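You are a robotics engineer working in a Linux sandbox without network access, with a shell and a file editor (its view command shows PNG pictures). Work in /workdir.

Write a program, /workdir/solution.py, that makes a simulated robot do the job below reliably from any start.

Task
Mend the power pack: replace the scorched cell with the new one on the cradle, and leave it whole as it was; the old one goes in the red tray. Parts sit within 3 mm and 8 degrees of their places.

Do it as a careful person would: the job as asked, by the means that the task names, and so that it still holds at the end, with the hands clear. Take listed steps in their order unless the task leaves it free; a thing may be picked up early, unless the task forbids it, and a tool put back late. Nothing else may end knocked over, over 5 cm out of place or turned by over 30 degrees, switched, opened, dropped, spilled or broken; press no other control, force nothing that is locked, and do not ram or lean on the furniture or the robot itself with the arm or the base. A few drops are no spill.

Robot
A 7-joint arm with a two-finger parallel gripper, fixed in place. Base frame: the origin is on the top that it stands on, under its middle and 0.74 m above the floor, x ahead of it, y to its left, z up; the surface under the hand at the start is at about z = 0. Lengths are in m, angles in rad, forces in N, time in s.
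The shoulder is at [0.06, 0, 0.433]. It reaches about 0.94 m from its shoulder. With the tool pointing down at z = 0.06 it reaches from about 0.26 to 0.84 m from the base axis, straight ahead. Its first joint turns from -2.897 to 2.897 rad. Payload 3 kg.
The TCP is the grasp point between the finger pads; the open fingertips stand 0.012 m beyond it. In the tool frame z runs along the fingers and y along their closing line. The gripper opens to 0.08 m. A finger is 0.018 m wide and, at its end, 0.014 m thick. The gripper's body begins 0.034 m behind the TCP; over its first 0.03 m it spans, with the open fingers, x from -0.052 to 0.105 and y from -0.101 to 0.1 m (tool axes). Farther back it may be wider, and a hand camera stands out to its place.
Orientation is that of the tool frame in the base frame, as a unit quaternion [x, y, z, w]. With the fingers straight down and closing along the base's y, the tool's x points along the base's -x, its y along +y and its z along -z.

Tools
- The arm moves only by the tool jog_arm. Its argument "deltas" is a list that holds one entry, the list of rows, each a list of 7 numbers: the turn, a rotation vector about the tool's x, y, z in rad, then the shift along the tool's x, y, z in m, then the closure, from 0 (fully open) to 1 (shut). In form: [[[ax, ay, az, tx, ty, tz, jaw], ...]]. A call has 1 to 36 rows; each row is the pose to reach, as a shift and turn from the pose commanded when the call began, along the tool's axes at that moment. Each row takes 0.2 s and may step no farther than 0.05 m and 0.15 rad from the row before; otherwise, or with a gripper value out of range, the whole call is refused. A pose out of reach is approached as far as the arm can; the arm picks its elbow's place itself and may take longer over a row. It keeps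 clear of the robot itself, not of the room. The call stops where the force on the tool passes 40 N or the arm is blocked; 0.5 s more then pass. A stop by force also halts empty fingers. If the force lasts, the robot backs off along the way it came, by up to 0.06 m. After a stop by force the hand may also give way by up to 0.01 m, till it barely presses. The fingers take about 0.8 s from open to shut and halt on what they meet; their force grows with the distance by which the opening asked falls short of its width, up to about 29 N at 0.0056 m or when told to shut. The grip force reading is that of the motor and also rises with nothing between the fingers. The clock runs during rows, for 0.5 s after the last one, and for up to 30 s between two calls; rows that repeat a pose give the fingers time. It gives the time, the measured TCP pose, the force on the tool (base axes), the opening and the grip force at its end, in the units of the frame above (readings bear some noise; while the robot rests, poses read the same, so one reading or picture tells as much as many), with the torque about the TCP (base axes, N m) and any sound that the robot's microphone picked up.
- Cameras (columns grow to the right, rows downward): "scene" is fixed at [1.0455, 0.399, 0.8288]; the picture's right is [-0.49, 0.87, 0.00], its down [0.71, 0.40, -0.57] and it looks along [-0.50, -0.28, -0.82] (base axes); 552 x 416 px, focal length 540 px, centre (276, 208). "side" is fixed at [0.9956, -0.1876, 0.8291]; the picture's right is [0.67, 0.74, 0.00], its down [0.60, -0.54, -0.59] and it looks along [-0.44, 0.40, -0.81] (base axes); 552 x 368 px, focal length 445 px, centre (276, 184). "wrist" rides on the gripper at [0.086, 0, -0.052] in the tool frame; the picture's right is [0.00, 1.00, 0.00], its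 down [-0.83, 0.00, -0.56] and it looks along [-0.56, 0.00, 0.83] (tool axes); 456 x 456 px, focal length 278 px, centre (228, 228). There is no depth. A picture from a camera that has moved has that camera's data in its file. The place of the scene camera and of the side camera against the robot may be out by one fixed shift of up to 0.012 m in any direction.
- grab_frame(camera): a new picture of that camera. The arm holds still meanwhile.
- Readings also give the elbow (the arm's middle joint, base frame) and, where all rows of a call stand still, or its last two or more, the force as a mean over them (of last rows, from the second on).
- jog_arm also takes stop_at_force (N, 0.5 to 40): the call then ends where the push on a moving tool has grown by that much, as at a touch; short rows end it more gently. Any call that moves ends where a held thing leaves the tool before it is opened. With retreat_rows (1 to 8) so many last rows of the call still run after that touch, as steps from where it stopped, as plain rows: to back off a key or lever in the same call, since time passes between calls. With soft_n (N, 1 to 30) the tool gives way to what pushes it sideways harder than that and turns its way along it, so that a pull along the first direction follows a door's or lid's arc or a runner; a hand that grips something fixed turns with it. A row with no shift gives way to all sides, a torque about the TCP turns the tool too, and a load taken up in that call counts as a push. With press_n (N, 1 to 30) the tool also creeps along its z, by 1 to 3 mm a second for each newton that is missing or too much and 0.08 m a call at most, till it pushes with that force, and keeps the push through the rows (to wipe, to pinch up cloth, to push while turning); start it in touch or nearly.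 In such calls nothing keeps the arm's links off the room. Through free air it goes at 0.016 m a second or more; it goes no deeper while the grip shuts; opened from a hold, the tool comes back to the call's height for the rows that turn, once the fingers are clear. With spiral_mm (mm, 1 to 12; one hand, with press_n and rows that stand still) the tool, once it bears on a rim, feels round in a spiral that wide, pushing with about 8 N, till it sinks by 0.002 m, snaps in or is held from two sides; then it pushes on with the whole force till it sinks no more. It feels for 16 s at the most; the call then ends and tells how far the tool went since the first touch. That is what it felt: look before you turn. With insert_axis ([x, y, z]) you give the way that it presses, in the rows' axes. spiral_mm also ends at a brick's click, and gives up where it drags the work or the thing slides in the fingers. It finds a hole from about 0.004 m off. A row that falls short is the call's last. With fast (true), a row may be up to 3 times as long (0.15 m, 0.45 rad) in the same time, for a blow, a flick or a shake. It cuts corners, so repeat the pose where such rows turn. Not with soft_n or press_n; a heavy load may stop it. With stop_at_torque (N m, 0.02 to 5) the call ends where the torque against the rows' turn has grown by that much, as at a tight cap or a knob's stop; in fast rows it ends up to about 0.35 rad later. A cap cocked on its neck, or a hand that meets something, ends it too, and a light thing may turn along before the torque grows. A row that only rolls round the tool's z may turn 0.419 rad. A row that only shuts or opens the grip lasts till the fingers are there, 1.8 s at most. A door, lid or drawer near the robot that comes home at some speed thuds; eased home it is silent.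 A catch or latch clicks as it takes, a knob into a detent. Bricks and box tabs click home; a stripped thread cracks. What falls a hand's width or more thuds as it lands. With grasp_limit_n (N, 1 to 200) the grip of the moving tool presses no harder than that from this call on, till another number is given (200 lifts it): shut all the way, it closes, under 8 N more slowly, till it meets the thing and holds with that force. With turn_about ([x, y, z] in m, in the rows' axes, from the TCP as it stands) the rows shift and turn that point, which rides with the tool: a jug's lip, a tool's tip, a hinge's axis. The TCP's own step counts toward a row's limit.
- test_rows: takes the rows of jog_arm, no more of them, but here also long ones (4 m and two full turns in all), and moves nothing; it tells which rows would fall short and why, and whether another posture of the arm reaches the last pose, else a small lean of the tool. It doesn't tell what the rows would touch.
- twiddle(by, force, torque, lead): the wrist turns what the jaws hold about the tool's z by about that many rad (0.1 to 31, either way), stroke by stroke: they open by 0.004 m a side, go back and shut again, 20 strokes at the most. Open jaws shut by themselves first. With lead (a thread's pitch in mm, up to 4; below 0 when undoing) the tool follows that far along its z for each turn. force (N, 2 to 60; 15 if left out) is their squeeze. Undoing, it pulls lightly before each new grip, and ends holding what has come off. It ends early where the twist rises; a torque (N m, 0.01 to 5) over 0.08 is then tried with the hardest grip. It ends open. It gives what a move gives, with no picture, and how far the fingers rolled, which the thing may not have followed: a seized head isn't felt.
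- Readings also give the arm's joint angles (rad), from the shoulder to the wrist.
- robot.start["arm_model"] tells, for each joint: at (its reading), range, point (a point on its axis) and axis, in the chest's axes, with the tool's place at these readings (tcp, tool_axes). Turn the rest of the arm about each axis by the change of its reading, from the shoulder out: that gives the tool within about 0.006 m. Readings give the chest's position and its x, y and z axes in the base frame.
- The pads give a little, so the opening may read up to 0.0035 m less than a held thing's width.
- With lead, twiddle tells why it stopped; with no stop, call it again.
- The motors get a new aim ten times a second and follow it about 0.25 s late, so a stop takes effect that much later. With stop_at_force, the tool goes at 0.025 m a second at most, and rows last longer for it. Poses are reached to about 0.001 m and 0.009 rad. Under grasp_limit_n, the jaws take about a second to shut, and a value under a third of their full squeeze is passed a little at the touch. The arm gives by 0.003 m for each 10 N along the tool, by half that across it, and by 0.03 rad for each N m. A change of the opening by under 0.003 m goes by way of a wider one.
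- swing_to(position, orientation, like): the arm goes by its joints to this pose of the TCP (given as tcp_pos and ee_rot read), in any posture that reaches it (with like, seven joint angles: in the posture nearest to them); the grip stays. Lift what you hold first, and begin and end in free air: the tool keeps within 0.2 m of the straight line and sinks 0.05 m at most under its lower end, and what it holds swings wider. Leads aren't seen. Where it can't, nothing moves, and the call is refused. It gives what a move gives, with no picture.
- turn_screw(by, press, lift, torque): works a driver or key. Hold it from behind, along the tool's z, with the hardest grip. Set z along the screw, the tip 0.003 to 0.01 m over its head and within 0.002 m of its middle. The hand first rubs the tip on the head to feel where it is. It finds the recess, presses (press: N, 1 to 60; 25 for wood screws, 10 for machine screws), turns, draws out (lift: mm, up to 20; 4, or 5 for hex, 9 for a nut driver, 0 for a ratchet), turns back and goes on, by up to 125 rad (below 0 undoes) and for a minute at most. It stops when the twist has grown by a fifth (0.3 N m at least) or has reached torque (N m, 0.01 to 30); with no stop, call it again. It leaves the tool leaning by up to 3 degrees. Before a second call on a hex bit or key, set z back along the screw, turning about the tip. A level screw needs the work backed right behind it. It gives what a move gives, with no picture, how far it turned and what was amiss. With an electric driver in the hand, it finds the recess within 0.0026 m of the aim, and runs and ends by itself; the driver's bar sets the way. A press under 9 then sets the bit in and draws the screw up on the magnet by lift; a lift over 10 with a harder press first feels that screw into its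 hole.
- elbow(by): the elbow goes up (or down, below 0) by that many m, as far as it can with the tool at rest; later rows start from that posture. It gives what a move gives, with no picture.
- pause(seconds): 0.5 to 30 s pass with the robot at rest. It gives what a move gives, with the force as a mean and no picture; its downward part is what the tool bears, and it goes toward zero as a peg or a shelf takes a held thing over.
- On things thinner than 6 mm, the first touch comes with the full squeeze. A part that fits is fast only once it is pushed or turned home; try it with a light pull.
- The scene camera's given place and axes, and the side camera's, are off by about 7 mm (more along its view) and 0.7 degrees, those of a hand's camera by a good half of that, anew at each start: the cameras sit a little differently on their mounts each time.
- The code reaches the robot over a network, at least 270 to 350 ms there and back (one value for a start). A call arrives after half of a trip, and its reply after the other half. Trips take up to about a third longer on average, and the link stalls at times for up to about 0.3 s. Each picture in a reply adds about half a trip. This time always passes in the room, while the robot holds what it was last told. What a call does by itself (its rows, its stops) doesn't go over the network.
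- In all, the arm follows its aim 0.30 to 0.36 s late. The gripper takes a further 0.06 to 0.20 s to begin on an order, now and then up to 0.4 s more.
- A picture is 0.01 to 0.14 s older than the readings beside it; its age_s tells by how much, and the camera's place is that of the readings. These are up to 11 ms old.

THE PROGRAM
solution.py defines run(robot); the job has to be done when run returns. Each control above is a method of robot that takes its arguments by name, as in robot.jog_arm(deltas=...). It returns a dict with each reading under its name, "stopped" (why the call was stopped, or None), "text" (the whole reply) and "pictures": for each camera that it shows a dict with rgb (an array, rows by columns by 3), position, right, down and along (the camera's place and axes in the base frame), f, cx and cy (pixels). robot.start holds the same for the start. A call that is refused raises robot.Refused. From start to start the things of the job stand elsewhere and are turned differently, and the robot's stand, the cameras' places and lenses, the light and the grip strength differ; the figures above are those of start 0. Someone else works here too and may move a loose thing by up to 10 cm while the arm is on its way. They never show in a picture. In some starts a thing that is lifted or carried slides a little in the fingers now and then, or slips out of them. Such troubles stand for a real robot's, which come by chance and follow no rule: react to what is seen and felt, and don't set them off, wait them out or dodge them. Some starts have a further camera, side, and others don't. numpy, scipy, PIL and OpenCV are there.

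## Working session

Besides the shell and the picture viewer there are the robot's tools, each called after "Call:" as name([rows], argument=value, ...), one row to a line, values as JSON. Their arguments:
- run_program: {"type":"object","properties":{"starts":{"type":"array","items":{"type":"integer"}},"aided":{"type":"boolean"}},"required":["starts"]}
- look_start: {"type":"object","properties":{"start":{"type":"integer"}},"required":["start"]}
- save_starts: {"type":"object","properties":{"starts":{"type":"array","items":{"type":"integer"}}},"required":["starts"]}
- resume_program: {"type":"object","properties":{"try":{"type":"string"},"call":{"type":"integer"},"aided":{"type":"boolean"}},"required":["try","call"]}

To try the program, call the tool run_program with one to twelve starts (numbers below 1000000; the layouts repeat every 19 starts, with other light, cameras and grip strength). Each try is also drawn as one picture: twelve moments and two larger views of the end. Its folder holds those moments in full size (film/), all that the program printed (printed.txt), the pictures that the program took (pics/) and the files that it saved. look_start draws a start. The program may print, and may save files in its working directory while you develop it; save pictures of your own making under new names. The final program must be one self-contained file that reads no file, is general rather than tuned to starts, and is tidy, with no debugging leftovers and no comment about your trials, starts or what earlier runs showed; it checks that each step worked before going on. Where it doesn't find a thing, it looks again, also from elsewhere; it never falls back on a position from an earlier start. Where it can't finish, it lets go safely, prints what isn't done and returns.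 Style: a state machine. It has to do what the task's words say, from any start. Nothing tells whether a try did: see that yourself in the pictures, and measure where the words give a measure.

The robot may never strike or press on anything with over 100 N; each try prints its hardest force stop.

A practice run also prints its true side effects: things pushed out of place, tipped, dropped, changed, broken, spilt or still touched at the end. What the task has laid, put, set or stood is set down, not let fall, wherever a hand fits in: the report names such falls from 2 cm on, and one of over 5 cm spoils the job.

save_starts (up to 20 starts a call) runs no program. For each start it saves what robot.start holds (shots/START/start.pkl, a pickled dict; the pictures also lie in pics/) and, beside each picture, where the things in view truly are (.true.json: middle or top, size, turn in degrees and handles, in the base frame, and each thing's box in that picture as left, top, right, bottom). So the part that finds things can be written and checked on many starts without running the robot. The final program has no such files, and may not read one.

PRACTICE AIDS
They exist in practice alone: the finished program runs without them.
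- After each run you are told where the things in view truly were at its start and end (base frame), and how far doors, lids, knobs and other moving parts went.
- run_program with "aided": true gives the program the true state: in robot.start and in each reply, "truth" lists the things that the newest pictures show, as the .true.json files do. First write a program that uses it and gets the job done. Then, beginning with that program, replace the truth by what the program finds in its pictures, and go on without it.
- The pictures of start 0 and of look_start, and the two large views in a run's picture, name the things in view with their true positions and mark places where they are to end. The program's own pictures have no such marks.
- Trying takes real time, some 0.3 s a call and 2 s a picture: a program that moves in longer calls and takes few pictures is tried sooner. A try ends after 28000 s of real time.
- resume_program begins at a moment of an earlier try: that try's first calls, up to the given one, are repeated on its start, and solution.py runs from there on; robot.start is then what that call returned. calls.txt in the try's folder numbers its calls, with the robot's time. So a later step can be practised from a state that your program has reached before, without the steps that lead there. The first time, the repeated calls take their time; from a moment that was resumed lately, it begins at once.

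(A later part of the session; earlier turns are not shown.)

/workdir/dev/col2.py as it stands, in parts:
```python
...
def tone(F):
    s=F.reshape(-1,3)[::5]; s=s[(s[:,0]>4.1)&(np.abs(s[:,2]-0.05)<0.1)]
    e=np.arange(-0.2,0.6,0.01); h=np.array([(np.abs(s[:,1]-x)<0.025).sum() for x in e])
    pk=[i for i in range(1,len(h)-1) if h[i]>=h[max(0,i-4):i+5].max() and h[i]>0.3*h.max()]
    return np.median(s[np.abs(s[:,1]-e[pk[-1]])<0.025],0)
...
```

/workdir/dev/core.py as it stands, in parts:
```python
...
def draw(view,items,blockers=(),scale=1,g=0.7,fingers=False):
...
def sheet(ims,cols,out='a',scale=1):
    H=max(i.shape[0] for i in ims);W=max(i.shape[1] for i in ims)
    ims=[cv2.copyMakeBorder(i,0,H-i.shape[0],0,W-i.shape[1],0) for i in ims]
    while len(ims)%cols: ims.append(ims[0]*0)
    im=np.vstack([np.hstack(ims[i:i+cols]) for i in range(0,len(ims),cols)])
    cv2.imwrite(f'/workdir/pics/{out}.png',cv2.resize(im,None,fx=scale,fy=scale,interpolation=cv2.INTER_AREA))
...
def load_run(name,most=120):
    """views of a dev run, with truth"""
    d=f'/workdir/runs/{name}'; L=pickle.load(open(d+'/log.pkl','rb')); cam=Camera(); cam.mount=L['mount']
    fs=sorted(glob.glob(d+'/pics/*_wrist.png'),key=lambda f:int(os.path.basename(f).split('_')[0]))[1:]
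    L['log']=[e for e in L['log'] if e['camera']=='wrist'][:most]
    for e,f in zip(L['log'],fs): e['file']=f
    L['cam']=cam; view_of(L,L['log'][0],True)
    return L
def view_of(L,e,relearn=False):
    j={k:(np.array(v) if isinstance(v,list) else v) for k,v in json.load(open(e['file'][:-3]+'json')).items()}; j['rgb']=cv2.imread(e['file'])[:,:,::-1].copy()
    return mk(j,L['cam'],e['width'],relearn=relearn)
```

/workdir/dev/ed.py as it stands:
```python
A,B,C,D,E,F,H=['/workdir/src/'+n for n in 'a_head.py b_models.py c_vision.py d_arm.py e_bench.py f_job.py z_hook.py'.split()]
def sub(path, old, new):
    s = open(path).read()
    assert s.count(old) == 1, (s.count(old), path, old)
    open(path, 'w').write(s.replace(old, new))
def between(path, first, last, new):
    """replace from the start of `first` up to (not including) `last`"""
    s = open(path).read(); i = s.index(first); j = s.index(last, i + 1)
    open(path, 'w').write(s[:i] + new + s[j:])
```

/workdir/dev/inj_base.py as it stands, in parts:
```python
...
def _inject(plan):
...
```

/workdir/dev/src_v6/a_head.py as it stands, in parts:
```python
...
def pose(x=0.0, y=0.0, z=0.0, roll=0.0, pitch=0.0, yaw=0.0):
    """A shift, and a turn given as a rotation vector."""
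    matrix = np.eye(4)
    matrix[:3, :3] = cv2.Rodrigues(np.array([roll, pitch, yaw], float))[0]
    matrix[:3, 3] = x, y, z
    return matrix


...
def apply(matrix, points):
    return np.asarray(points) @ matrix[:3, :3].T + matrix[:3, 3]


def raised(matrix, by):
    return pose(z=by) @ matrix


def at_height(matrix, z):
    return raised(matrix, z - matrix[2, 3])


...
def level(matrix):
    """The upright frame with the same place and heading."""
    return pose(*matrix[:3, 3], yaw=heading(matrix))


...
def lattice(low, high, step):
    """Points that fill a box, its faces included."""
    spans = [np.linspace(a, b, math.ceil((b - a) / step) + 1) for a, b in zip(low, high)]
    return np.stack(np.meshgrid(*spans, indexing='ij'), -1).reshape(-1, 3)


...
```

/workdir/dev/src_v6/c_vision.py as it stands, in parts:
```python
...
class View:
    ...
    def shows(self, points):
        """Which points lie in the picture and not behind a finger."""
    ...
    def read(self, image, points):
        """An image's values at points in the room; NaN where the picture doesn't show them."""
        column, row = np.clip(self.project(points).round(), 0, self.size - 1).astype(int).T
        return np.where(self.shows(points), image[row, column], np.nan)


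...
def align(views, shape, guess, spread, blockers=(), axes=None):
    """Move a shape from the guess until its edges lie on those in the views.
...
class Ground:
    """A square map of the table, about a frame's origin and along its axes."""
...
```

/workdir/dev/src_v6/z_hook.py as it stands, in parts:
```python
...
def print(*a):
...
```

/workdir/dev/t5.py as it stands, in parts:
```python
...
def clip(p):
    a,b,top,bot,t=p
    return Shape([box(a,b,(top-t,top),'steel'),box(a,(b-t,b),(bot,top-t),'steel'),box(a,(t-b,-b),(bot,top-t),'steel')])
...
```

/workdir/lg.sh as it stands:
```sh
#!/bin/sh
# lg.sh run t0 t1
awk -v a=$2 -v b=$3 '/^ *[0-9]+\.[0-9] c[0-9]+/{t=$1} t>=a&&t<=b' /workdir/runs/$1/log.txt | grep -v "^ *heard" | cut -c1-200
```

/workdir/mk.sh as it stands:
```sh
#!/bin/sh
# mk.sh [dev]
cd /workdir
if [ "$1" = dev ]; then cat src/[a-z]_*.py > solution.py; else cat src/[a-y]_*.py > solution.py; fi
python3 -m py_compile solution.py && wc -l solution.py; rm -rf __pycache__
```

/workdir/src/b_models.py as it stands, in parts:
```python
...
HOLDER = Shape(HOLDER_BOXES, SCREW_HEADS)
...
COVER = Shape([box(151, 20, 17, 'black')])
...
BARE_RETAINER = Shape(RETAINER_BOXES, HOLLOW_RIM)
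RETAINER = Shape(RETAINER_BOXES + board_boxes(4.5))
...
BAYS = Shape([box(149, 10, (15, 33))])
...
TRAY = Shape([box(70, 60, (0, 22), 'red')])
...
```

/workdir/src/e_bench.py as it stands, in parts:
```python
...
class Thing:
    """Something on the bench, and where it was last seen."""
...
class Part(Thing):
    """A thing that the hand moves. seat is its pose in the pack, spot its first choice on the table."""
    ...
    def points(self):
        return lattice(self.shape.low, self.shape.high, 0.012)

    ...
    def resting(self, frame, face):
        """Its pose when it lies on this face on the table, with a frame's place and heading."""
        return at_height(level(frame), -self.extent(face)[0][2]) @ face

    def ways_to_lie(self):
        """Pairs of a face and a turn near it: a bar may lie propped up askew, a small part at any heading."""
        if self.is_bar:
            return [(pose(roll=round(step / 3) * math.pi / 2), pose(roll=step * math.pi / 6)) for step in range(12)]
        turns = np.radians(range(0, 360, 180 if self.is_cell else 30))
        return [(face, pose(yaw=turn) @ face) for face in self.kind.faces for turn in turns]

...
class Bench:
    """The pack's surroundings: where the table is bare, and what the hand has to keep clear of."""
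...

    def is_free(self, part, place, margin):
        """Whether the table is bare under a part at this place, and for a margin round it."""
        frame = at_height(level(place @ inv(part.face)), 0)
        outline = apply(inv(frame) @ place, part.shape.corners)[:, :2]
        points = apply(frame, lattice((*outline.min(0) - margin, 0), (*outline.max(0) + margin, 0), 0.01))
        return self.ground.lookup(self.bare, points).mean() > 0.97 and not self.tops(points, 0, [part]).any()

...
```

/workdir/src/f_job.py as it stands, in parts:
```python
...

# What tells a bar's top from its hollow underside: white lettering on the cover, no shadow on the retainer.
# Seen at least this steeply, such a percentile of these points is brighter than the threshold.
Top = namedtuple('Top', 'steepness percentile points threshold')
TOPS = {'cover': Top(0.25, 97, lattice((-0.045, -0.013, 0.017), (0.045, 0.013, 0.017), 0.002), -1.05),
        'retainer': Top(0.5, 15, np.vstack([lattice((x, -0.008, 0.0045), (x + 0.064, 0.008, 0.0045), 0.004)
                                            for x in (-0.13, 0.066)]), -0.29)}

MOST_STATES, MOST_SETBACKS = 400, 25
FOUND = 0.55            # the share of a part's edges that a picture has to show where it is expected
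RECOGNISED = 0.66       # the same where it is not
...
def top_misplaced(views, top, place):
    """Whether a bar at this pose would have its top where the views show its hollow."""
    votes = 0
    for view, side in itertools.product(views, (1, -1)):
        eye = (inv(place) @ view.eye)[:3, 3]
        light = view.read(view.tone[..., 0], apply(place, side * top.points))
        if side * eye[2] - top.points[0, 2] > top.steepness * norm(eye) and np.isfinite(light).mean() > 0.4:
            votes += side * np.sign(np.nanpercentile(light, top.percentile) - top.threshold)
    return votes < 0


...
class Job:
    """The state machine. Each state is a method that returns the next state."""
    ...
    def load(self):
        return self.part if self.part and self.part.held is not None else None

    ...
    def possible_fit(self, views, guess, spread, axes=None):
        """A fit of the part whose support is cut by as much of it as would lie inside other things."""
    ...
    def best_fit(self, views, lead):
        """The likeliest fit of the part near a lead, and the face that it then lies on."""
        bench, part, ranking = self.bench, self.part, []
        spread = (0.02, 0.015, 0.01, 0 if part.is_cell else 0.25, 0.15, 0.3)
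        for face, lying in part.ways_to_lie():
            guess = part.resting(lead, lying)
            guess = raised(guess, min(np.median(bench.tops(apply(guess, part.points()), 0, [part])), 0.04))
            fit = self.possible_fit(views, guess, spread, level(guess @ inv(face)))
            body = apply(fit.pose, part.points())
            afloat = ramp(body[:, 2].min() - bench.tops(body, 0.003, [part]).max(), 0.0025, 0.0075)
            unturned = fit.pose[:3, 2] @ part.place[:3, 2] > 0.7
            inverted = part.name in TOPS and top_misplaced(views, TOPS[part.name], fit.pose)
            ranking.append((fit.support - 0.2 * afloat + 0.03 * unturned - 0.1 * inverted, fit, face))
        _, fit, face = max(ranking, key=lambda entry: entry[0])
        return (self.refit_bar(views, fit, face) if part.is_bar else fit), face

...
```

```bash
cd /workdir/dev; cat > p4.py <<'EOF'
from ed import *
between(F, """        for face, lying in part.ways_to_lie():
            guess = part.resting(lead, lying)""", """            fit = self.possible_fit(views, guess, spread, level(guess @ inv(face)))""", """        for face, guess in bench.guesses(part, lead):
""")
sub(E, """    def is_free(self, part, place, margin):""", '''    def guesses(self, part, lead):
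        """Faces and poses that a part may lie in at a lead: on what is under most of it, or under its middle."""
        for face, lying in part.ways_to_lie():
            guess = part.resting(lead, lying)
            tops = np.minimum(self.tops(apply(guess, part.points()), 0, [part]), 0.046)
            broad, high = np.median(tops), tops[abs(part.points()[:, 0]) < 0.04].max()
            for height in (broad, high) if high > broad + 0.008 else (broad,):
                yield face, raised(guess, height)

    def is_free(self, part, place, margin):''')
EOF
python3 p4.py; cd ..; ./mk.sh dev; cat > dev/inject.py <<'EOF'
exec(open('/workdir/dev/inj_base.py').read(), globals())
if _START != 1000:
    _k = _START % 6
    _inject([('cover', 'seat', (0.0, 0.01, -0.01, 0.02, 0.0, 0.0)[_k], (0.0, 0.006, -0.004, 0.012, 0.02, 0.003)[_k], 0.075, 0, 0, (0.36, -0.3, 0.15, 0.5, -0.2, -0.08)[_k])])
EOF
```

```text
1753 solution.py
```

Call:
run_program(starts=[1000,120,121,122,123,124,125], aided=true)

```text
start 1000: the program ran to its end; ended at 463 s after 231 calls; force stops 0; side effects: none; picture: runs/049_start1000/film.png
truly, at the start (base frame, m): cell middle [0.461, 0.341, 0.009], turned -66.0 degrees; battery cover middle [0.47, 0.166, 0.032], turned -135.0 degrees; scrap top [0.679, 0.375, 0.004], turned -135.0 degrees; red tray middle [0.679, 0.375, 0.011], turned -135.0 degrees
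truly, at the end (base frame, m): cell middle [0.495, 0.19, 0.024], turned -135.0 degrees; battery cover middle [0.47, 0.166, 0.032], turned -135.0 degrees; scorched cell middle [0.684, 0.377, 0.013], turned -149.0 degrees; scrap top [0.679, 0.375, 0.004], turned -135.0 degrees; cradle middle [0.262, -0.021, 0.008], turned -135.0 degrees; leaflet middle [0.628, -0.046, 0.133], turned -136.0 degrees; red tray middle [0.679, 0.375, 0.011], turned -135.0 degrees
340 clip lies (58.7 -118.3 11.0 | 0 0 2) tilt 0
463 The pack is mended.
END t 463.0 calls 228 pics 61 setbacks 1 1x part left fingers

start 120: the program ran to its end; ended at 510 s after 251 calls; force stops 0; side effects: none; picture: runs/049_start120/film.png
truly, at the start (base frame, m): cell middle [0.256, 0.27, 0.009], turned -60.0 degrees; battery cover middle [0.506, 0.201, 0.032], turned -135.0 degrees; scrap top [0.714, 0.41, 0.004], turned -135.0 degrees; red tray middle [0.714, 0.41, 0.011], turned -135.0 degrees; leaflet middle [0.683, -0.006, 0.133], turned -115.0 degrees
truly, at the end (base frame, m): cell middle [0.531, 0.226, 0.024], turned -135.0 degrees; battery cover middle [0.506, 0.201, 0.032], turned -135.0 degrees; scorched cell middle [0.707, 0.406, 0.013], turned -148.0 degrees; scrap top [0.714, 0.41, 0.004], turned -135.0 degrees; cradle middle [0.297, 0.014, 0.008], turned -135.0 degrees; leaflet middle [0.683, -0.006, 0.133], turned -115.0 degrees; red tray middle [0.714, 0.41, 0.011], turned -135.0 degrees
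386 NOTE inject ('cover', 'seat', 0.0, 0.0, 0.075, 0, 0, 0.36)
458 cover lies (1.0 -0.0 56.0 | 0 0 367) tilt 0
510 The pack is mended.
END t 509.8 calls 250 pics 64 setbacks 1 1x part left fingers

start 121: the program ran to its end; ended at 834 s after 357 calls; force stops 0; side effects: none; picture: runs/049_start121/film.png
truly, at the start (base frame, m): cell middle [-0.042, 0.377, 0.009], turned -32.0 degrees; battery cover middle [0.115, 0.45, 0.032], turned -90.0 degrees; scrap top [0.115, 0.745, 0.004], turned -90.0 degrees; red tray middle [0.115, 0.745, 0.011], turned -90.0 degrees; leaflet middle [0.353, 0.408, 0.133], turned -80.0 degrees
truly, at the end (base frame, m): cell middle [0.115, 0.485, 0.024], turned -90.0 degrees; battery cover middle [0.115, 0.45, 0.032], turned -90.0 degrees; scorched cell middle [0.12, 0.75, 0.013], turned -95.0 degrees; scrap top [0.115, 0.745, 0.004], turned -90.0 degrees; leaflet middle [0.353, 0.408, 0.133], turned -80.0 degrees; cradle middle [0.1, 0.17, 0.008], turned -90.0 degrees; red tray middle [0.115, 0.745, 0.011], turned -90.0 degrees
393 NOTE inject ('cover', 'seat', 0.01, 0.006, 0.075, 0, 0, -0.3)
440 cover lies (35.4 72.5 17.0 | 0 0 -71) tilt 180
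834 The pack is mended.
END t 833.7 calls 357 pics 95 setbacks 8 1x part left fingers; 2x cover needs a better grip; 5x cover had fallen over

start 122: the program ran to its end; ended at 547 s after 245 calls; force stops 0; side effects: none; picture: runs/049_start122/film.png
truly, at the start (base frame, m): cell middle [0.123, 0.344, 0.009], turned -39.0 degrees; battery cover middle [0.329, 0.378, 0.032], turned -135.0 degrees; scrap top [0.538, 0.587, 0.004], turned -135.0 degrees; leaflet middle [0.568, 0.164, 0.133], turned -124.0 degrees; red tray middle [0.538, 0.587, 0.011], turned -135.0 degrees
truly, at the end (base frame, m): cell middle [0.353, 0.403, 0.024], turned -135.0 degrees; battery cover middle [0.329, 0.378, 0.032], turned -135.0 degrees; scorched cell middle [0.539, 0.592, 0.013], turned -129.0 degrees; scrap top [0.538, 0.587, 0.004], turned -135.0 degrees; cradle middle [0.12, 0.191, 0.008], turned -135.0 degrees; leaflet middle [0.568, 0.164, 0.133], turned -124.0 degrees; red tray middle [0.538, 0.587, 0.011], turned -135.0 degrees
424 NOTE inject ('cover', 'seat', -0.01, -0.004, 0.075, 0, 0, 0.15)
498 cover lies (-8.7 4.4 55.0 | 0 0 192) tilt 6
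547 The pack is mended.
END t 546.8 calls 244 pics 69 setbacks 3 1x retainer is not in fingers; 2x part left fingers

start 123: the program ran to its end; ended at 976 s after 427 calls; force stops 0; side effects: none; picture: runs/049_start123/film.png
truly, at the start (base frame, m): cell middle [0.293, 0.204, 0.009], turned 127.0 degrees; battery cover middle [0.47, 0.166, 0.032], turned -135.0 degrees; scrap top [0.679, 0.375, 0.004], turned -135.0 degrees; leaflet middle [0.633, 0.026, 0.133], turned -145.0 degrees; cradle middle [0.262, -0.021, 0.008], turned -135.0 degrees; tape measure middle [0.467, -0.367, 0.033], turned -160.0 degrees
truly, at the end (base frame, m): cell middle [0.495, 0.191, 0.024], turned -135.0 degrees; battery cover middle [0.47, 0.166, 0.032], turned -135.0 degrees; scorched cell middle [0.688, 0.379, 0.013], turned -149.0 degrees; scrap top [0.679, 0.375, 0.004], turned -135.0 degrees; leaflet middle [0.633, 0.026, 0.133], turned -145.0 degrees; cradle middle [0.262, -0.021, 0.008], turned -135.0 degrees; red tray middle [0.679, 0.375, 0.011], turned -135.0 degrees
318 clip lies (85.1 -191.0 11.0 | 0 0 246) tilt 0
445 NOTE inject ('cover', 'seat', 0.02, 0.012, 0.075, 0, 0, 0.5)
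491 cover lies (22.7 -29.9 50.0 | 0 0 368) tilt 33
609 cover lies (36.2 -98.5 17.0 | 0 0 141) tilt 180
976 The pack is mended.
END t 975.6 calls 421 pics 116 setbacks 10 1x clip needs a better grip; 1x part left fingers; 1x fingers met something over cover; 2x cover needs a better grip; 5x cover had fallen over

start 124: the program ran to its end; ended at 1405 s after 590 calls; force stops 0; side effects: none; picture: runs/049_start124/film.png
truly, at the start (base frame, m): cell middle [0.488, 0.064, 0.009], turned -130.0 degrees; battery cover middle [0.5, 0.135, 0.032], turned 180.0 degrees; scrap top [0.795, 0.135, 0.004], turned 180.0 degrees; cradle middle [0.22, 0.15, 0.008], turned 180.0 degrees; red tray middle [0.795, 0.135, 0.011], turned 180.0 degrees; leaflet middle [0.528, -0.182, 0.133], turned 178.0 degrees
truly, at the end (base frame, m): cell middle [0.535, 0.134, 0.024], turned -180.0 degrees; cell retainer middle [0.5, 0.134, 0.033], turned 180.0 degrees; protection board middle [0.499, 0.134, 0.041], turned 180.0 degrees; steel clip middle [0.607, 0.135, 0.027], turned -180.0 degrees; steel clip middle [0.393, 0.135, 0.027], turned 180.0 degrees; battery cover middle [0.521, 0.393, 0.02], turned 179.0 degrees; scorched cell middle [0.8, 0.132, 0.013], turned -169.0 degrees; scrap top [0.795, 0.135, 0.004], turned -180.0 degrees; red tray middle [0.795, 0.135, 0.011], turned -180.0 degrees; cradle middle [0.22, 0.15, 0.008], turned 180.0 degrees
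380 NOTE inject ('cover', 'seat', 0.0, 0.02, 0.075, 0, 0, -0.2)
427 cover lies (-20.2 -118.6 20.0 | 0 0 -104) tilt 90
Not done
END t 1404.6 calls 590 pics 150 setbacks 25 1x part left fingers; 24x cover had fallen over

start 125: the program ran to its end; ended at 590 s after 302 calls; force stops 0; side effects: none; picture: runs/049_start125/film.png
truly, at the start (base frame, m): cell middle [0.43, 0.086, 0.009], turned -68.0 degrees; battery cover middle [0.435, 0.202, 0.032], turned -135.0 degrees; scrap top [0.643, 0.41, 0.004], turned -135.0 degrees; leaflet middle [0.613, -0.029, 0.133], turned -148.0 degrees; cradle middle [0.226, 0.014, 0.008], turned -135.0 degrees; red tray middle [0.643, 0.41, 0.011], turned -135.0 degrees
truly, at the end (base frame, m): cell middle [0.459, 0.227, 0.024], turned -135.0 degrees; battery cover middle [0.435, 0.202, 0.032], turned -135.0 degrees; scorched cell middle [0.651, 0.414, 0.013], turned -145.0 degrees; scrap top [0.643, 0.41, 0.004], turned -135.0 degrees; cradle middle [0.226, 0.014, 0.008], turned -135.0 degrees; leaflet middle [0.613, -0.029, 0.133], turned -148.0 degrees; red tray middle [0.643, 0.41, 0.011], turned -135.0 degrees
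410 NOTE inject ('cover', 'seat', 0.0, 0.003, 0.075, 0, 0, -0.08)
454 cover lies (-19.0 -100.5 17.0 | 0 0 -104) tilt 180
590 The pack is mended.
END t 589.9 calls 297 pics 69 setbacks 3 1x part left fingers; 2x cover had fallen over
```

```bash
cd /workdir; ./lg.sh 049_start124 430 560 | grep -v "q jog\|q swing" | awk '/identify/{skip=1;print;next} /^ *[0-9]+\.[0-9] c/{skip=0} !skip' | cut -c1-150; cat dev/inj_roll.py; echo ----; cat dev/inj_griproll.py
```

```text
 438.0 c225 tip cover seat
      touch 3 at -0.9 -0.8 2.1 from goal
Setback: the cover had fallen over.
 451.5 c230 recover cover seat
 454.6 c232 identify cover seat
 467.8 c238 locate cover seat
      fit#62 1.00 moved[0.2 -0.5 0.0 -0.0 -0.0 1.2] (-17.6 -93.2 17.0 | 3137 -178 -0) true-est[-0.5 -0.7 -0.0 yaw 0.6 tilt 180]
 480.4 c240 tip cover seat
      touch 3 at -0.8 0.3 1.7 from goal
Setback: the cover had fallen over.
 497.5 c248 recover cover seat
 500.7 c250 identify cover seat
 514.3 c256 locate cover seat
      fit#66 1.00 moved[0.1 0.0 -0.1 0.0 -1.7 -0.0] (-20.7 -130.3 20.0 | 1569 -88 -88) true-est[-0.5 0.3 -0.0 yaw 0.5 tilt 90]
 527.0 c258 tip cover seat
      touch 3 at -0.4 0.3 2.3 from goal
Setback: the cover had fallen over.
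 539.1 c262 recover cover seat
 542.5 c264 identify cover seat
 555.9 c270 locate cover seat
      fit#70 1.00 moved[0.1 -0.2 0.0 0.0 -0.0 0.6] (-17.0 -104.0 17.0 | 3137 -170 -0) 
exec(open('/workdir/dev/inj_base.py').read(), globals())
def _t(name):
    for cam in ('wrist', 'scene'):
        c = [t for t in _L['job'].robot.grab_frame(camera=cam)['truth'] if t['name'] == name]
        if c: return c[0]
def _y(j, t): return (inv(j.bench.pack) @ np.r_[t['centre'] + _off(), 1])[1] * 1000
_note = Arm.note
def _note2(self, reply):
    _note(self, reply); self.force = np.array(reply['ft_force'])
Arm.note = _note2
def _until(j, cond):
    st = j.survey
    while not (st.__name__ == 'next_step' and cond()):
        try: st = st()
        except Trouble as e: print('Setback', e); st = j.recover
def _pose_of(j, p, N, k):
    """k quarter turns towards pack +y from upright"""
    t = _t(N)
    for _ in range(3):
        if t is None: j.arm.opening = 0.08; j.go(raised(j.arm.aim, 0.08), True); t = _t(N)
    f = at_height(pose(*t['centre'] + _off(), yaw=math.radians(t['yaw'])), 0)
    if f[:2, 0] @ j.bench.pack[:2, 0] < 0: f = f @ HALF_TURN
    face = pose(roll=-k * math.pi / 2); mid = (p.shape.low + p.shape.high) / 2
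    return raised(f, sum(t['foot_top_z']) / 2) @ face @ pose(*-mid), face, t
def _roll(j, p, N, k, d, variant, steps=1):
    arm = j.arm; p.place, p.face, t0 = _pose_of(j, p, N, k); j.part = p
    flip = UPRIGHT if d > 0 else HALF_TURN
    log = variant(j, p, flip, (lambda: _t(N)) if steps > 1 else None)
    arm.rise(0.04); t = _t(N) or _pose_of(j, p, N, k)[2]
    k2 = round(t['tilt'] / 90)
    _res.setdefault(f'{k}>{k + d}', []).append(('ok' if k2 == k + d else 'F' if k2 == k else 'X') + f"{d * (_y(j, t) - _y(j, t0)):.0f}" + log)
    return k2

_res = {}
def _until2(j, cond):
    st = j.next_step
    while not (st.__name__ == 'next_step' and cond()):
        try: st = st()
        except Trouble as e: print('Setback', e); st = j.recover
_ts = Job.take_stock
def take_stock(self):
    s = _ts(self)
    if COVERTEST: self.cover.spot = (-0.02, 0.2)
    else:
        self.cover.spot = (-0.02, 0.28); self.board.spot = (-0.22, 0.2)
        for c in self.clips: c.spot = (c.spot[0], 0.22)
    return s
Job.take_stock = take_stock
def _main(j, r):
    if COVERTEST:
        _until(j, lambda: j.cover.at == 'aside'); p, N = j.cover, 'battery cover'
    else:
        _until(j, lambda: all(c.at == 'aside' for c in getattr(j, 'clips', [j])))
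        j.board.place = j.retainer.place @ POCKET; j.board.at = None; j.retainer.shape = BARE_RETAINER
        j.retainer.spot = (-0.01, 0.125)
        _until2(j, lambda: j.retainer.at == 'aside'); p, N = j.retainer, 'cell retainer'
    k, d = 0, 1
    try:
        for n in range(20):
            d = 1 if k <= 0 else -1 if k >= 2 else d
            k = _roll(j, p, N, k, d, VARIANT)
    finally: print('NOTE', N, _res)
----
exec(open('/workdir/dev/inj_roll.py').read(), globals())
def _gripped(j, p, flip, probe):
    arm = j.arm; place = p.place @ flip; log = []
    y0 = _y(j, _t('battery cover'))
    def pr(tag):
        f = j.bench.pack[:3, :3].T @ arm.force; t = _t('battery cover')
        log.append(f"{tag}:" + (f"{t['tilt']}° y{_y(j, t) - y0:.0f} z{t['foot_top_z'][0]*1000:.0f}" if t else '-') + f" f{f[1]:.1f},{f[2]:.1f} w{arm.width*1000:.0f}")
    frame = at_height(level(place), 0); w = p.waist(inv(frame) @ place); (_, back, _), (_, edge, top) = w.min(0), w.max(0)
    arm.opening = edge - back + ROOM
    grip = frame @ pose(0, (edge + back) / 2, top - 0.002) @ DOWN @ flip
    j.go(grip); arm.feel(grip, 6); arm.set_fingers(0.0); w0 = arm.width; pr('grip')
    hinge = frame @ pose(0, edge)
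    turned = lambda a, t: hinge @ pose(roll=-a) @ inv(hinge) @ t
    A = 0.6
    arm.follow([raised(turned(a, grip), 0.001) for a in np.linspace(0, A, 8)], stop_at_force=15); pr('rolled')
    held = turned(A, grip); side = turned(A, frame)[:3, 1]
    for gap in (0.006, 0.014, 0.022):
        arm.opening = w0 + gap
        arm.follow([pose(*side * (gap / 2 + 0.001)) @ raised(held, 0.002)] * 2); pr('open')
    tip = frame @ pose(0, back, top - 0.014)
    start = arm.aim
    path = [pose(*(turned(a, tip) - turned(A, tip))[:3, 3] + (0, 0, 0.012 * (a - A))) @ start for a in np.linspace(A, 1.2, 7)]
    for i in (1, 3, 5): arm.follow(path[i:i+2], stop_at_force=8); pr('push')
    arm.follow(line(arm.aim, arm.aim @ pose(z=-0.035), 0.006)); pr('out')
    up = raised(at_height(level(arm.aim), arm.aim[2, 3]) @ DOWN, 0.02)
    arm.travel(line(arm.aim, up)); print('NOTE', ' | '.join(log))
    return ''
COVERTEST = True
def _main(j, r):
    _until(j, lambda: j.cover.at == 'aside'); _save(j, 'job.pkl'); print('NOTE saved', _L['t'])
    k = _roll(j, j.cover, 'battery cover', 0, 1, _gripped)
    k = _roll(j, j.cover, 'battery cover', k, -1, _gripped); print('NOTE', _res)
```

```bash
cd /workdir/dev; cat > t_top.py <<'EOF'
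from core import *
L=load_run('049_start124',900)
es=[e for e in L['log'] if e['n'] in (63,64,65)]
vs=[view_of(L,e) for e in es]
P=L['pack']@pose(-0.0207,-0.1303,0.02,1.569,-0.088,-0.088)
top=TOPS['cover']; ims=[]
for v in vs:
    for side in (1,-1):
        eye=(inv(P)@v.eye)[:3,3]; light=v.read(v.tone[...,0],apply(P,side*top.points))
        print(side,'steep %.2f'%((side*eye[2]-0.017)/norm(eye)),'seen %.2f'%np.isfinite(light).mean(),np.round(np.nanpercentile(light,[3,20,50,80,97]),2))
    ims.append(draw(v,[(COVER,P)],g=0.55))
sheet(ims,3)
EOF
python3 t_top.py; ls /workdir/dev/*.py | xargs -n1 basename | tr '\n' ' '
```

```text
1 steep -0.50 seen 1.00 [-1.53 -1.5  -1.45 -1.39 -1.35]
-1 steep 0.37 seen 1.00 [-1.93 -1.76 -1.63 -1.52 -1.35]
1 steep -0.20 seen 1.00 [-1.67 -1.65 -1.63 -1.59 -1.54]
-1 steep 0.06 seen 1.00 [-1.15 -1.11 -1.08 -1.04 -0.98]
1 steep 0.24 seen 1.00 [-2.2  -2.15 -2.08 -1.99 -1.36]
-1 steep -0.38 seen 1.00 [-1.7  -1.68 -1.67 -1.65 -1.64]
clr.py col0.py col1.py col2.py core.py e1.py e10.py e11.py e12.py e13.py e2.py e3.py e4.py e5.py e6.py e7.py e8.py e9.py ed.py f1.py f2.py f3.py final_048.py geo0.py geo1.py geo2.py geo3.py geo4.py inj_base.py inj_griproll.py inj_roll.py inj_tip.py inject.py k1.py kin.py lib0.py m1.py m2.py m3.py m4.py m5.py maps.py mont.py p1.py p2.py p3.py p4.py s1.py s2.py t1.py t10.py t11.py t2.py t3.py t4.py t5.py t6.py t7.py t8.py t9.py t_rim.py t_top.py track.py x1.py x2.py 
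```

View /workdir/pics/a.png

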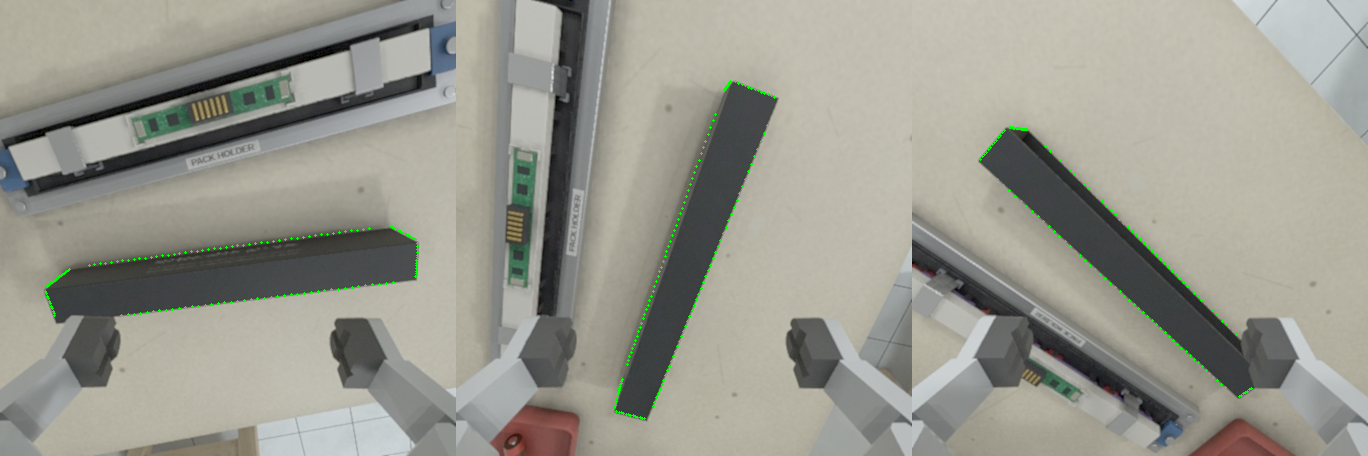

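```bash
cd /workdir/dev; cat > t_top2.py <<'EOF'
from core import *
rows=[]
for d in sorted(glob.glob('/workdir/runs/0[34]*_start*')):
    if not os.path.exists(d+'/log.pkl'): continue
    L=pickle.load(open(d+'/log.pkl','rb'))
    if not any(e['state']=='identify' and e['part']=='cover' and e['truth'] for e in L['log']): continue
    name=os.path.basename(d); L=load_run(name,900); seen={}
    es=[e for e in L['log'] if e['state']=='identify' and e['part']=='cover' and e['truth'] and 'file' in e]
    for i in range(0,len(es)-2,3):
        g=es[i:i+3]
        t=[t for e in g for t in e['truth'] if t['name']=='battery cover']
        if not t or t[0]['tilt'] not in (0,90,180) or t[0]['foot_top_z'][0]>0.002: continue
        t=t[0]; k=t['tilt']
        if seen.get(k,0)>=(3 if k==90 else 1): continue
        seen[k]=seen.get(k,0)+1
        vs=[view_of(L,e) for e in g]
        T=at_height(pose(*np.array(t['centre'])+L['offset'],yaw=math.radians(t['yaw'])),0.02 if k==90 else 0.017)
        f=align(vs,COVER,T@pose(roll=math.radians(k)),(0.004,0.004,0,0,0,0.02),axes=T)
        if f.support<0.85: continue
        P=f.pose
        for e,v in zip(g,vs):
            for side in (1,-1):
                eye=(inv(P)@v.eye)[:3,3]; st=(side*eye[2]-0.017)/norm(eye)
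                pts=lattice((-0.06,-0.013,0.017),(0.06,0.013,0.017),0.001)
                light=v.read(v.tone[...,0],apply(P,side*pts)).reshape(121,-1)
                if st>0.15 and np.isfinite(light).mean()>0.4: rows.append(dict(run=name,i=i,n=e['n'],k=k,side=side,st=st,light=light))
pickle.dump(rows,open('top_rows.pkl','wb')); print(len(rows),len({r['run'] for r in rows}))
EOF
python3 t_top2.py; cat > t_top3.py <<'EOF'
import pickle,numpy as np,cv2,warnings
warnings.simplefilter('ignore')
rows=pickle.load(open('top_rows.pkl','rb'))
def feat(l):
    d=l[3:]-l[:-3]
    return np.nanmedian(l), np.nanpercentile(abs(d),85)
W,H=900,700; im=np.full((H,W,3),255,'u1')
for r in rows:
    m,t=feat(r['light']); r['m'],r['t']=m,t
    c={0:(0,160,0),180:(0,0,255),90:(255,0,0)}[r['k']]
    cv2.circle(im,(int((m+3)/2.6*W),int(H-20-np.log(max(t,0.005)/0.005)/np.log(200)*(H-40))),int(2+6*min(r['st'],0.5)),c,1)
for m in np.arange(-3,-0.4,0.25): cv2.putText(im,f'{m:.2f}',(int((m+3)/2.6*W),H-5),0,0.4,(0,0,0))
for t in (0.01,0.02,0.04,0.06,0.1,0.2,0.5): cv2.putText(im,f'{t}',(2,int(H-20-np.log(t/0.005)/np.log(200)*(H-40))),0,0.4,(0,0,0))
cv2.imwrite('/workdir/pics/a.png',im)
EOF
python3 t_top3.py
```

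```text
88 12
```

View /workdir/pics/a.png

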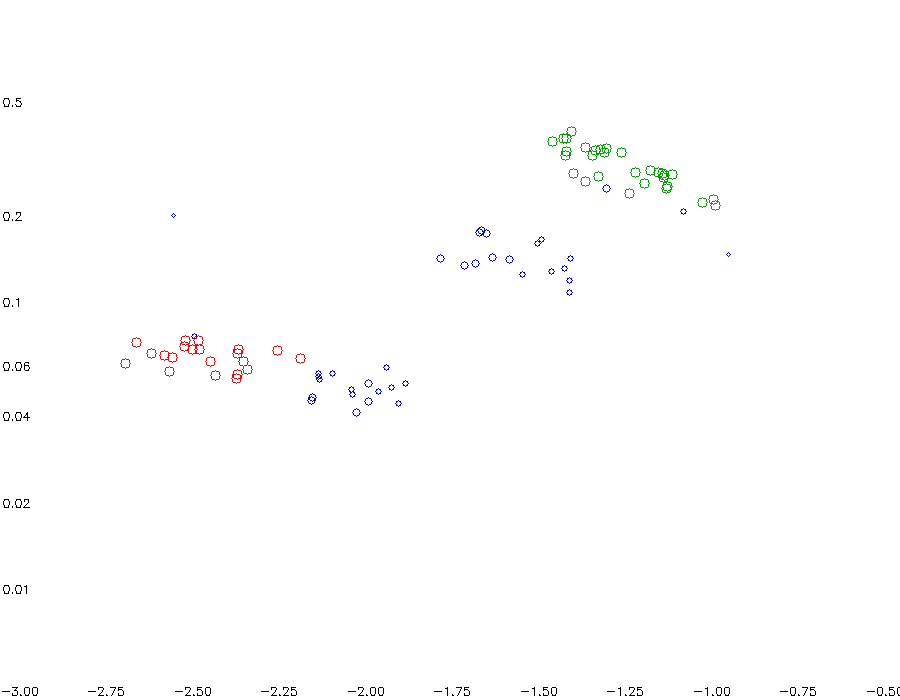

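```bash
cd /workdir/dev; cat >> t_top3.py <<'EOF'
for st in (0.2,0.25):
  R=[r for r in rows if r['st']>st]
  for cols in (slice(0,27),slice(3,24),slice(5,22)):
    out=[]
    for p in (50,70,85,92,97):
        a=[np.nanpercentile(r['light'][15:106,cols],p) for r in R if r['m']+4*r['t']>-1.45]; b=[np.nanpercentile(r['light'][15:106,cols],p) for r in R if r['m']+4*r['t']<=-1.45]
        out.append(f'p{p}: {max(b):.2f}|{min(a):.2f}')
    print(st,cols.start,*out)
EOF
python3 t_top3.py
```

```text
0.2 0 p50: -1.83|-1.73 p70: -1.80|-1.65 p85: -1.77|-1.55 p92: -1.51|-1.46 p97: -1.19|-1.39
0.2 3 p50: -1.83|-1.73 p70: -1.80|-1.65 p85: -1.78|-1.53 p92: -1.77|-1.44 p97: -1.70|-1.37
0.2 5 p50: -1.82|-1.73 p70: -1.80|-1.63 p85: -1.78|-1.49 p92: -1.77|-1.43 p97: -1.75|-1.36
0.25 0 p50: -1.83|-1.73 p70: -1.80|-1.65 p85: -1.77|-1.55 p92: -1.66|-1.46 p97: -1.38|-1.39
0.25 3 p50: -1.83|-1.73 p70: -1.80|-1.65 p85: -1.78|-1.53 p92: -1.77|-1.44 p97: -1.75|-1.37
0.25 5 p50: -1.82|-1.73 p70: -1.80|-1.63 p85: -1.78|-1.49 p92: -1.77|-1.43 p97: -1.75|-1.36
```

```bash
cd /workdir/dev; cat > p5.py <<'EOF'
from ed import *
sub(F, "Top(0.25, 97, lattice((-0.045, -0.013, 0.017), (0.045, 0.013, 0.017), 0.002), -1.05)", "Top(0.2, 97, lattice((-0.045, -0.008, 0.017), (0.045, 0.008, 0.017), 0.002), -1.55)")
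EOF
python3 p5.py; cat > stub.py <<'EOF'
from core import *
def stub(L,name,packed=False):
    j=Job.__new__(Job); b=j.bench=Bench.__new__(Bench); pack=b.pack=L['pack']
    b.ground=Ground(L['frame'],0.6,0.01); b.tall,b.bare=L['tall'],L['bare']; b.doubtful=[]
    j.misses=0; j.part=Part(name,pack@pose(z=0.032 if name=='cover' else 0.0315),(0,0)); j.plan=[(j.part,'seat')]; j.clips=[]
    j.bays,j.tray=Thing('cells',BAYS,pack),Thing('tray',TRAY)
    b.things=[Thing('holder',HOLDER,pack),j.bays,j.part]
    if name=='retainer': j.part.shape=BARE_RETAINER
    if packed: b.things.append(Thing('r',RETAINER,pack@pose(z=0.0315)))
    return j
EOF
cat > t_face.py <<'EOF'
from stub import *
import sys
NAME,TN={'c':('cover','battery cover'),'r':('retainer','cell retainer')}[sys.argv[1]]
res=[]
for d in sorted(glob.glob('/workdir/runs/0[34]*_start*'))[int(sys.argv[2])::2]:
    if not os.path.exists(d+'/log.pkl'): continue
    L=pickle.load(open(d+'/log.pkl','rb'))
    if not any(e['state']=='identify' and e['part']==NAME and e['truth'] for e in L['log']): continue
    name=os.path.basename(d); L=load_run(name,900); seen={}
    es=[e for e in L['log'] if e['state']=='identify' and e['part']==NAME and e['truth'] and 'file' in e]
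    for i in range(0,len(es)-2,3):
        g=es[i:i+3]
        ts=[t for e in g for t in e['truth'] if t['name']==TN]
        if len(ts)<3 or ts[0]['tilt'] not in (0,90,180) or ts[0]['foot_top_z'][0]>0.002: continue
        t=ts[0]; k=t['tilt']
        if seen.get(k,0)>=(2 if k==90 and NAME=='cover' else 1): continue
        vs=[view_of(L,e) for e in g]
        T=at_height(pose(*np.array(t['centre'])+L['offset'],yaw=math.radians(t['yaw'])),0.02)
        if not all(v.shows(T[None,:3,3])[0] for v in vs): continue
        seen[k]=seen.get(k,0)+1
        j=stub(L,NAME); j.part.place=T
        f,face=j.best_fit(vs,T@pose(0.004,0.004,yaw=0.03))
        e=round(math.degrees(math.acos(np.clip(f.pose[2,2],-1,1))))
        res.append(f"{name[:3]}/{name[9:]}:{k}>{e}({f.support:.2f})"+(' !!' if abs(e-k)>5 or abs(math.degrees(math.acos(round(face[2,2])))-k)>5 else ''))
print(len(res),sum('!!' in r for r in res),*[r for r in res if '!!' in r or len(sys.argv)>3])
EOF
export OMP_NUM_THREADS=1; (python3 t_face.py c 0 & python3 t_face.py c 1; wait); (timeout 420 python3 t_face.py r 0 & timeout 420 python3 t_face.py r 1; wait)
```

```text
11 1 037/53:0>83(0.97) !!
20 0
24 0
27 1 046/115:180>130(0.84) !!
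```

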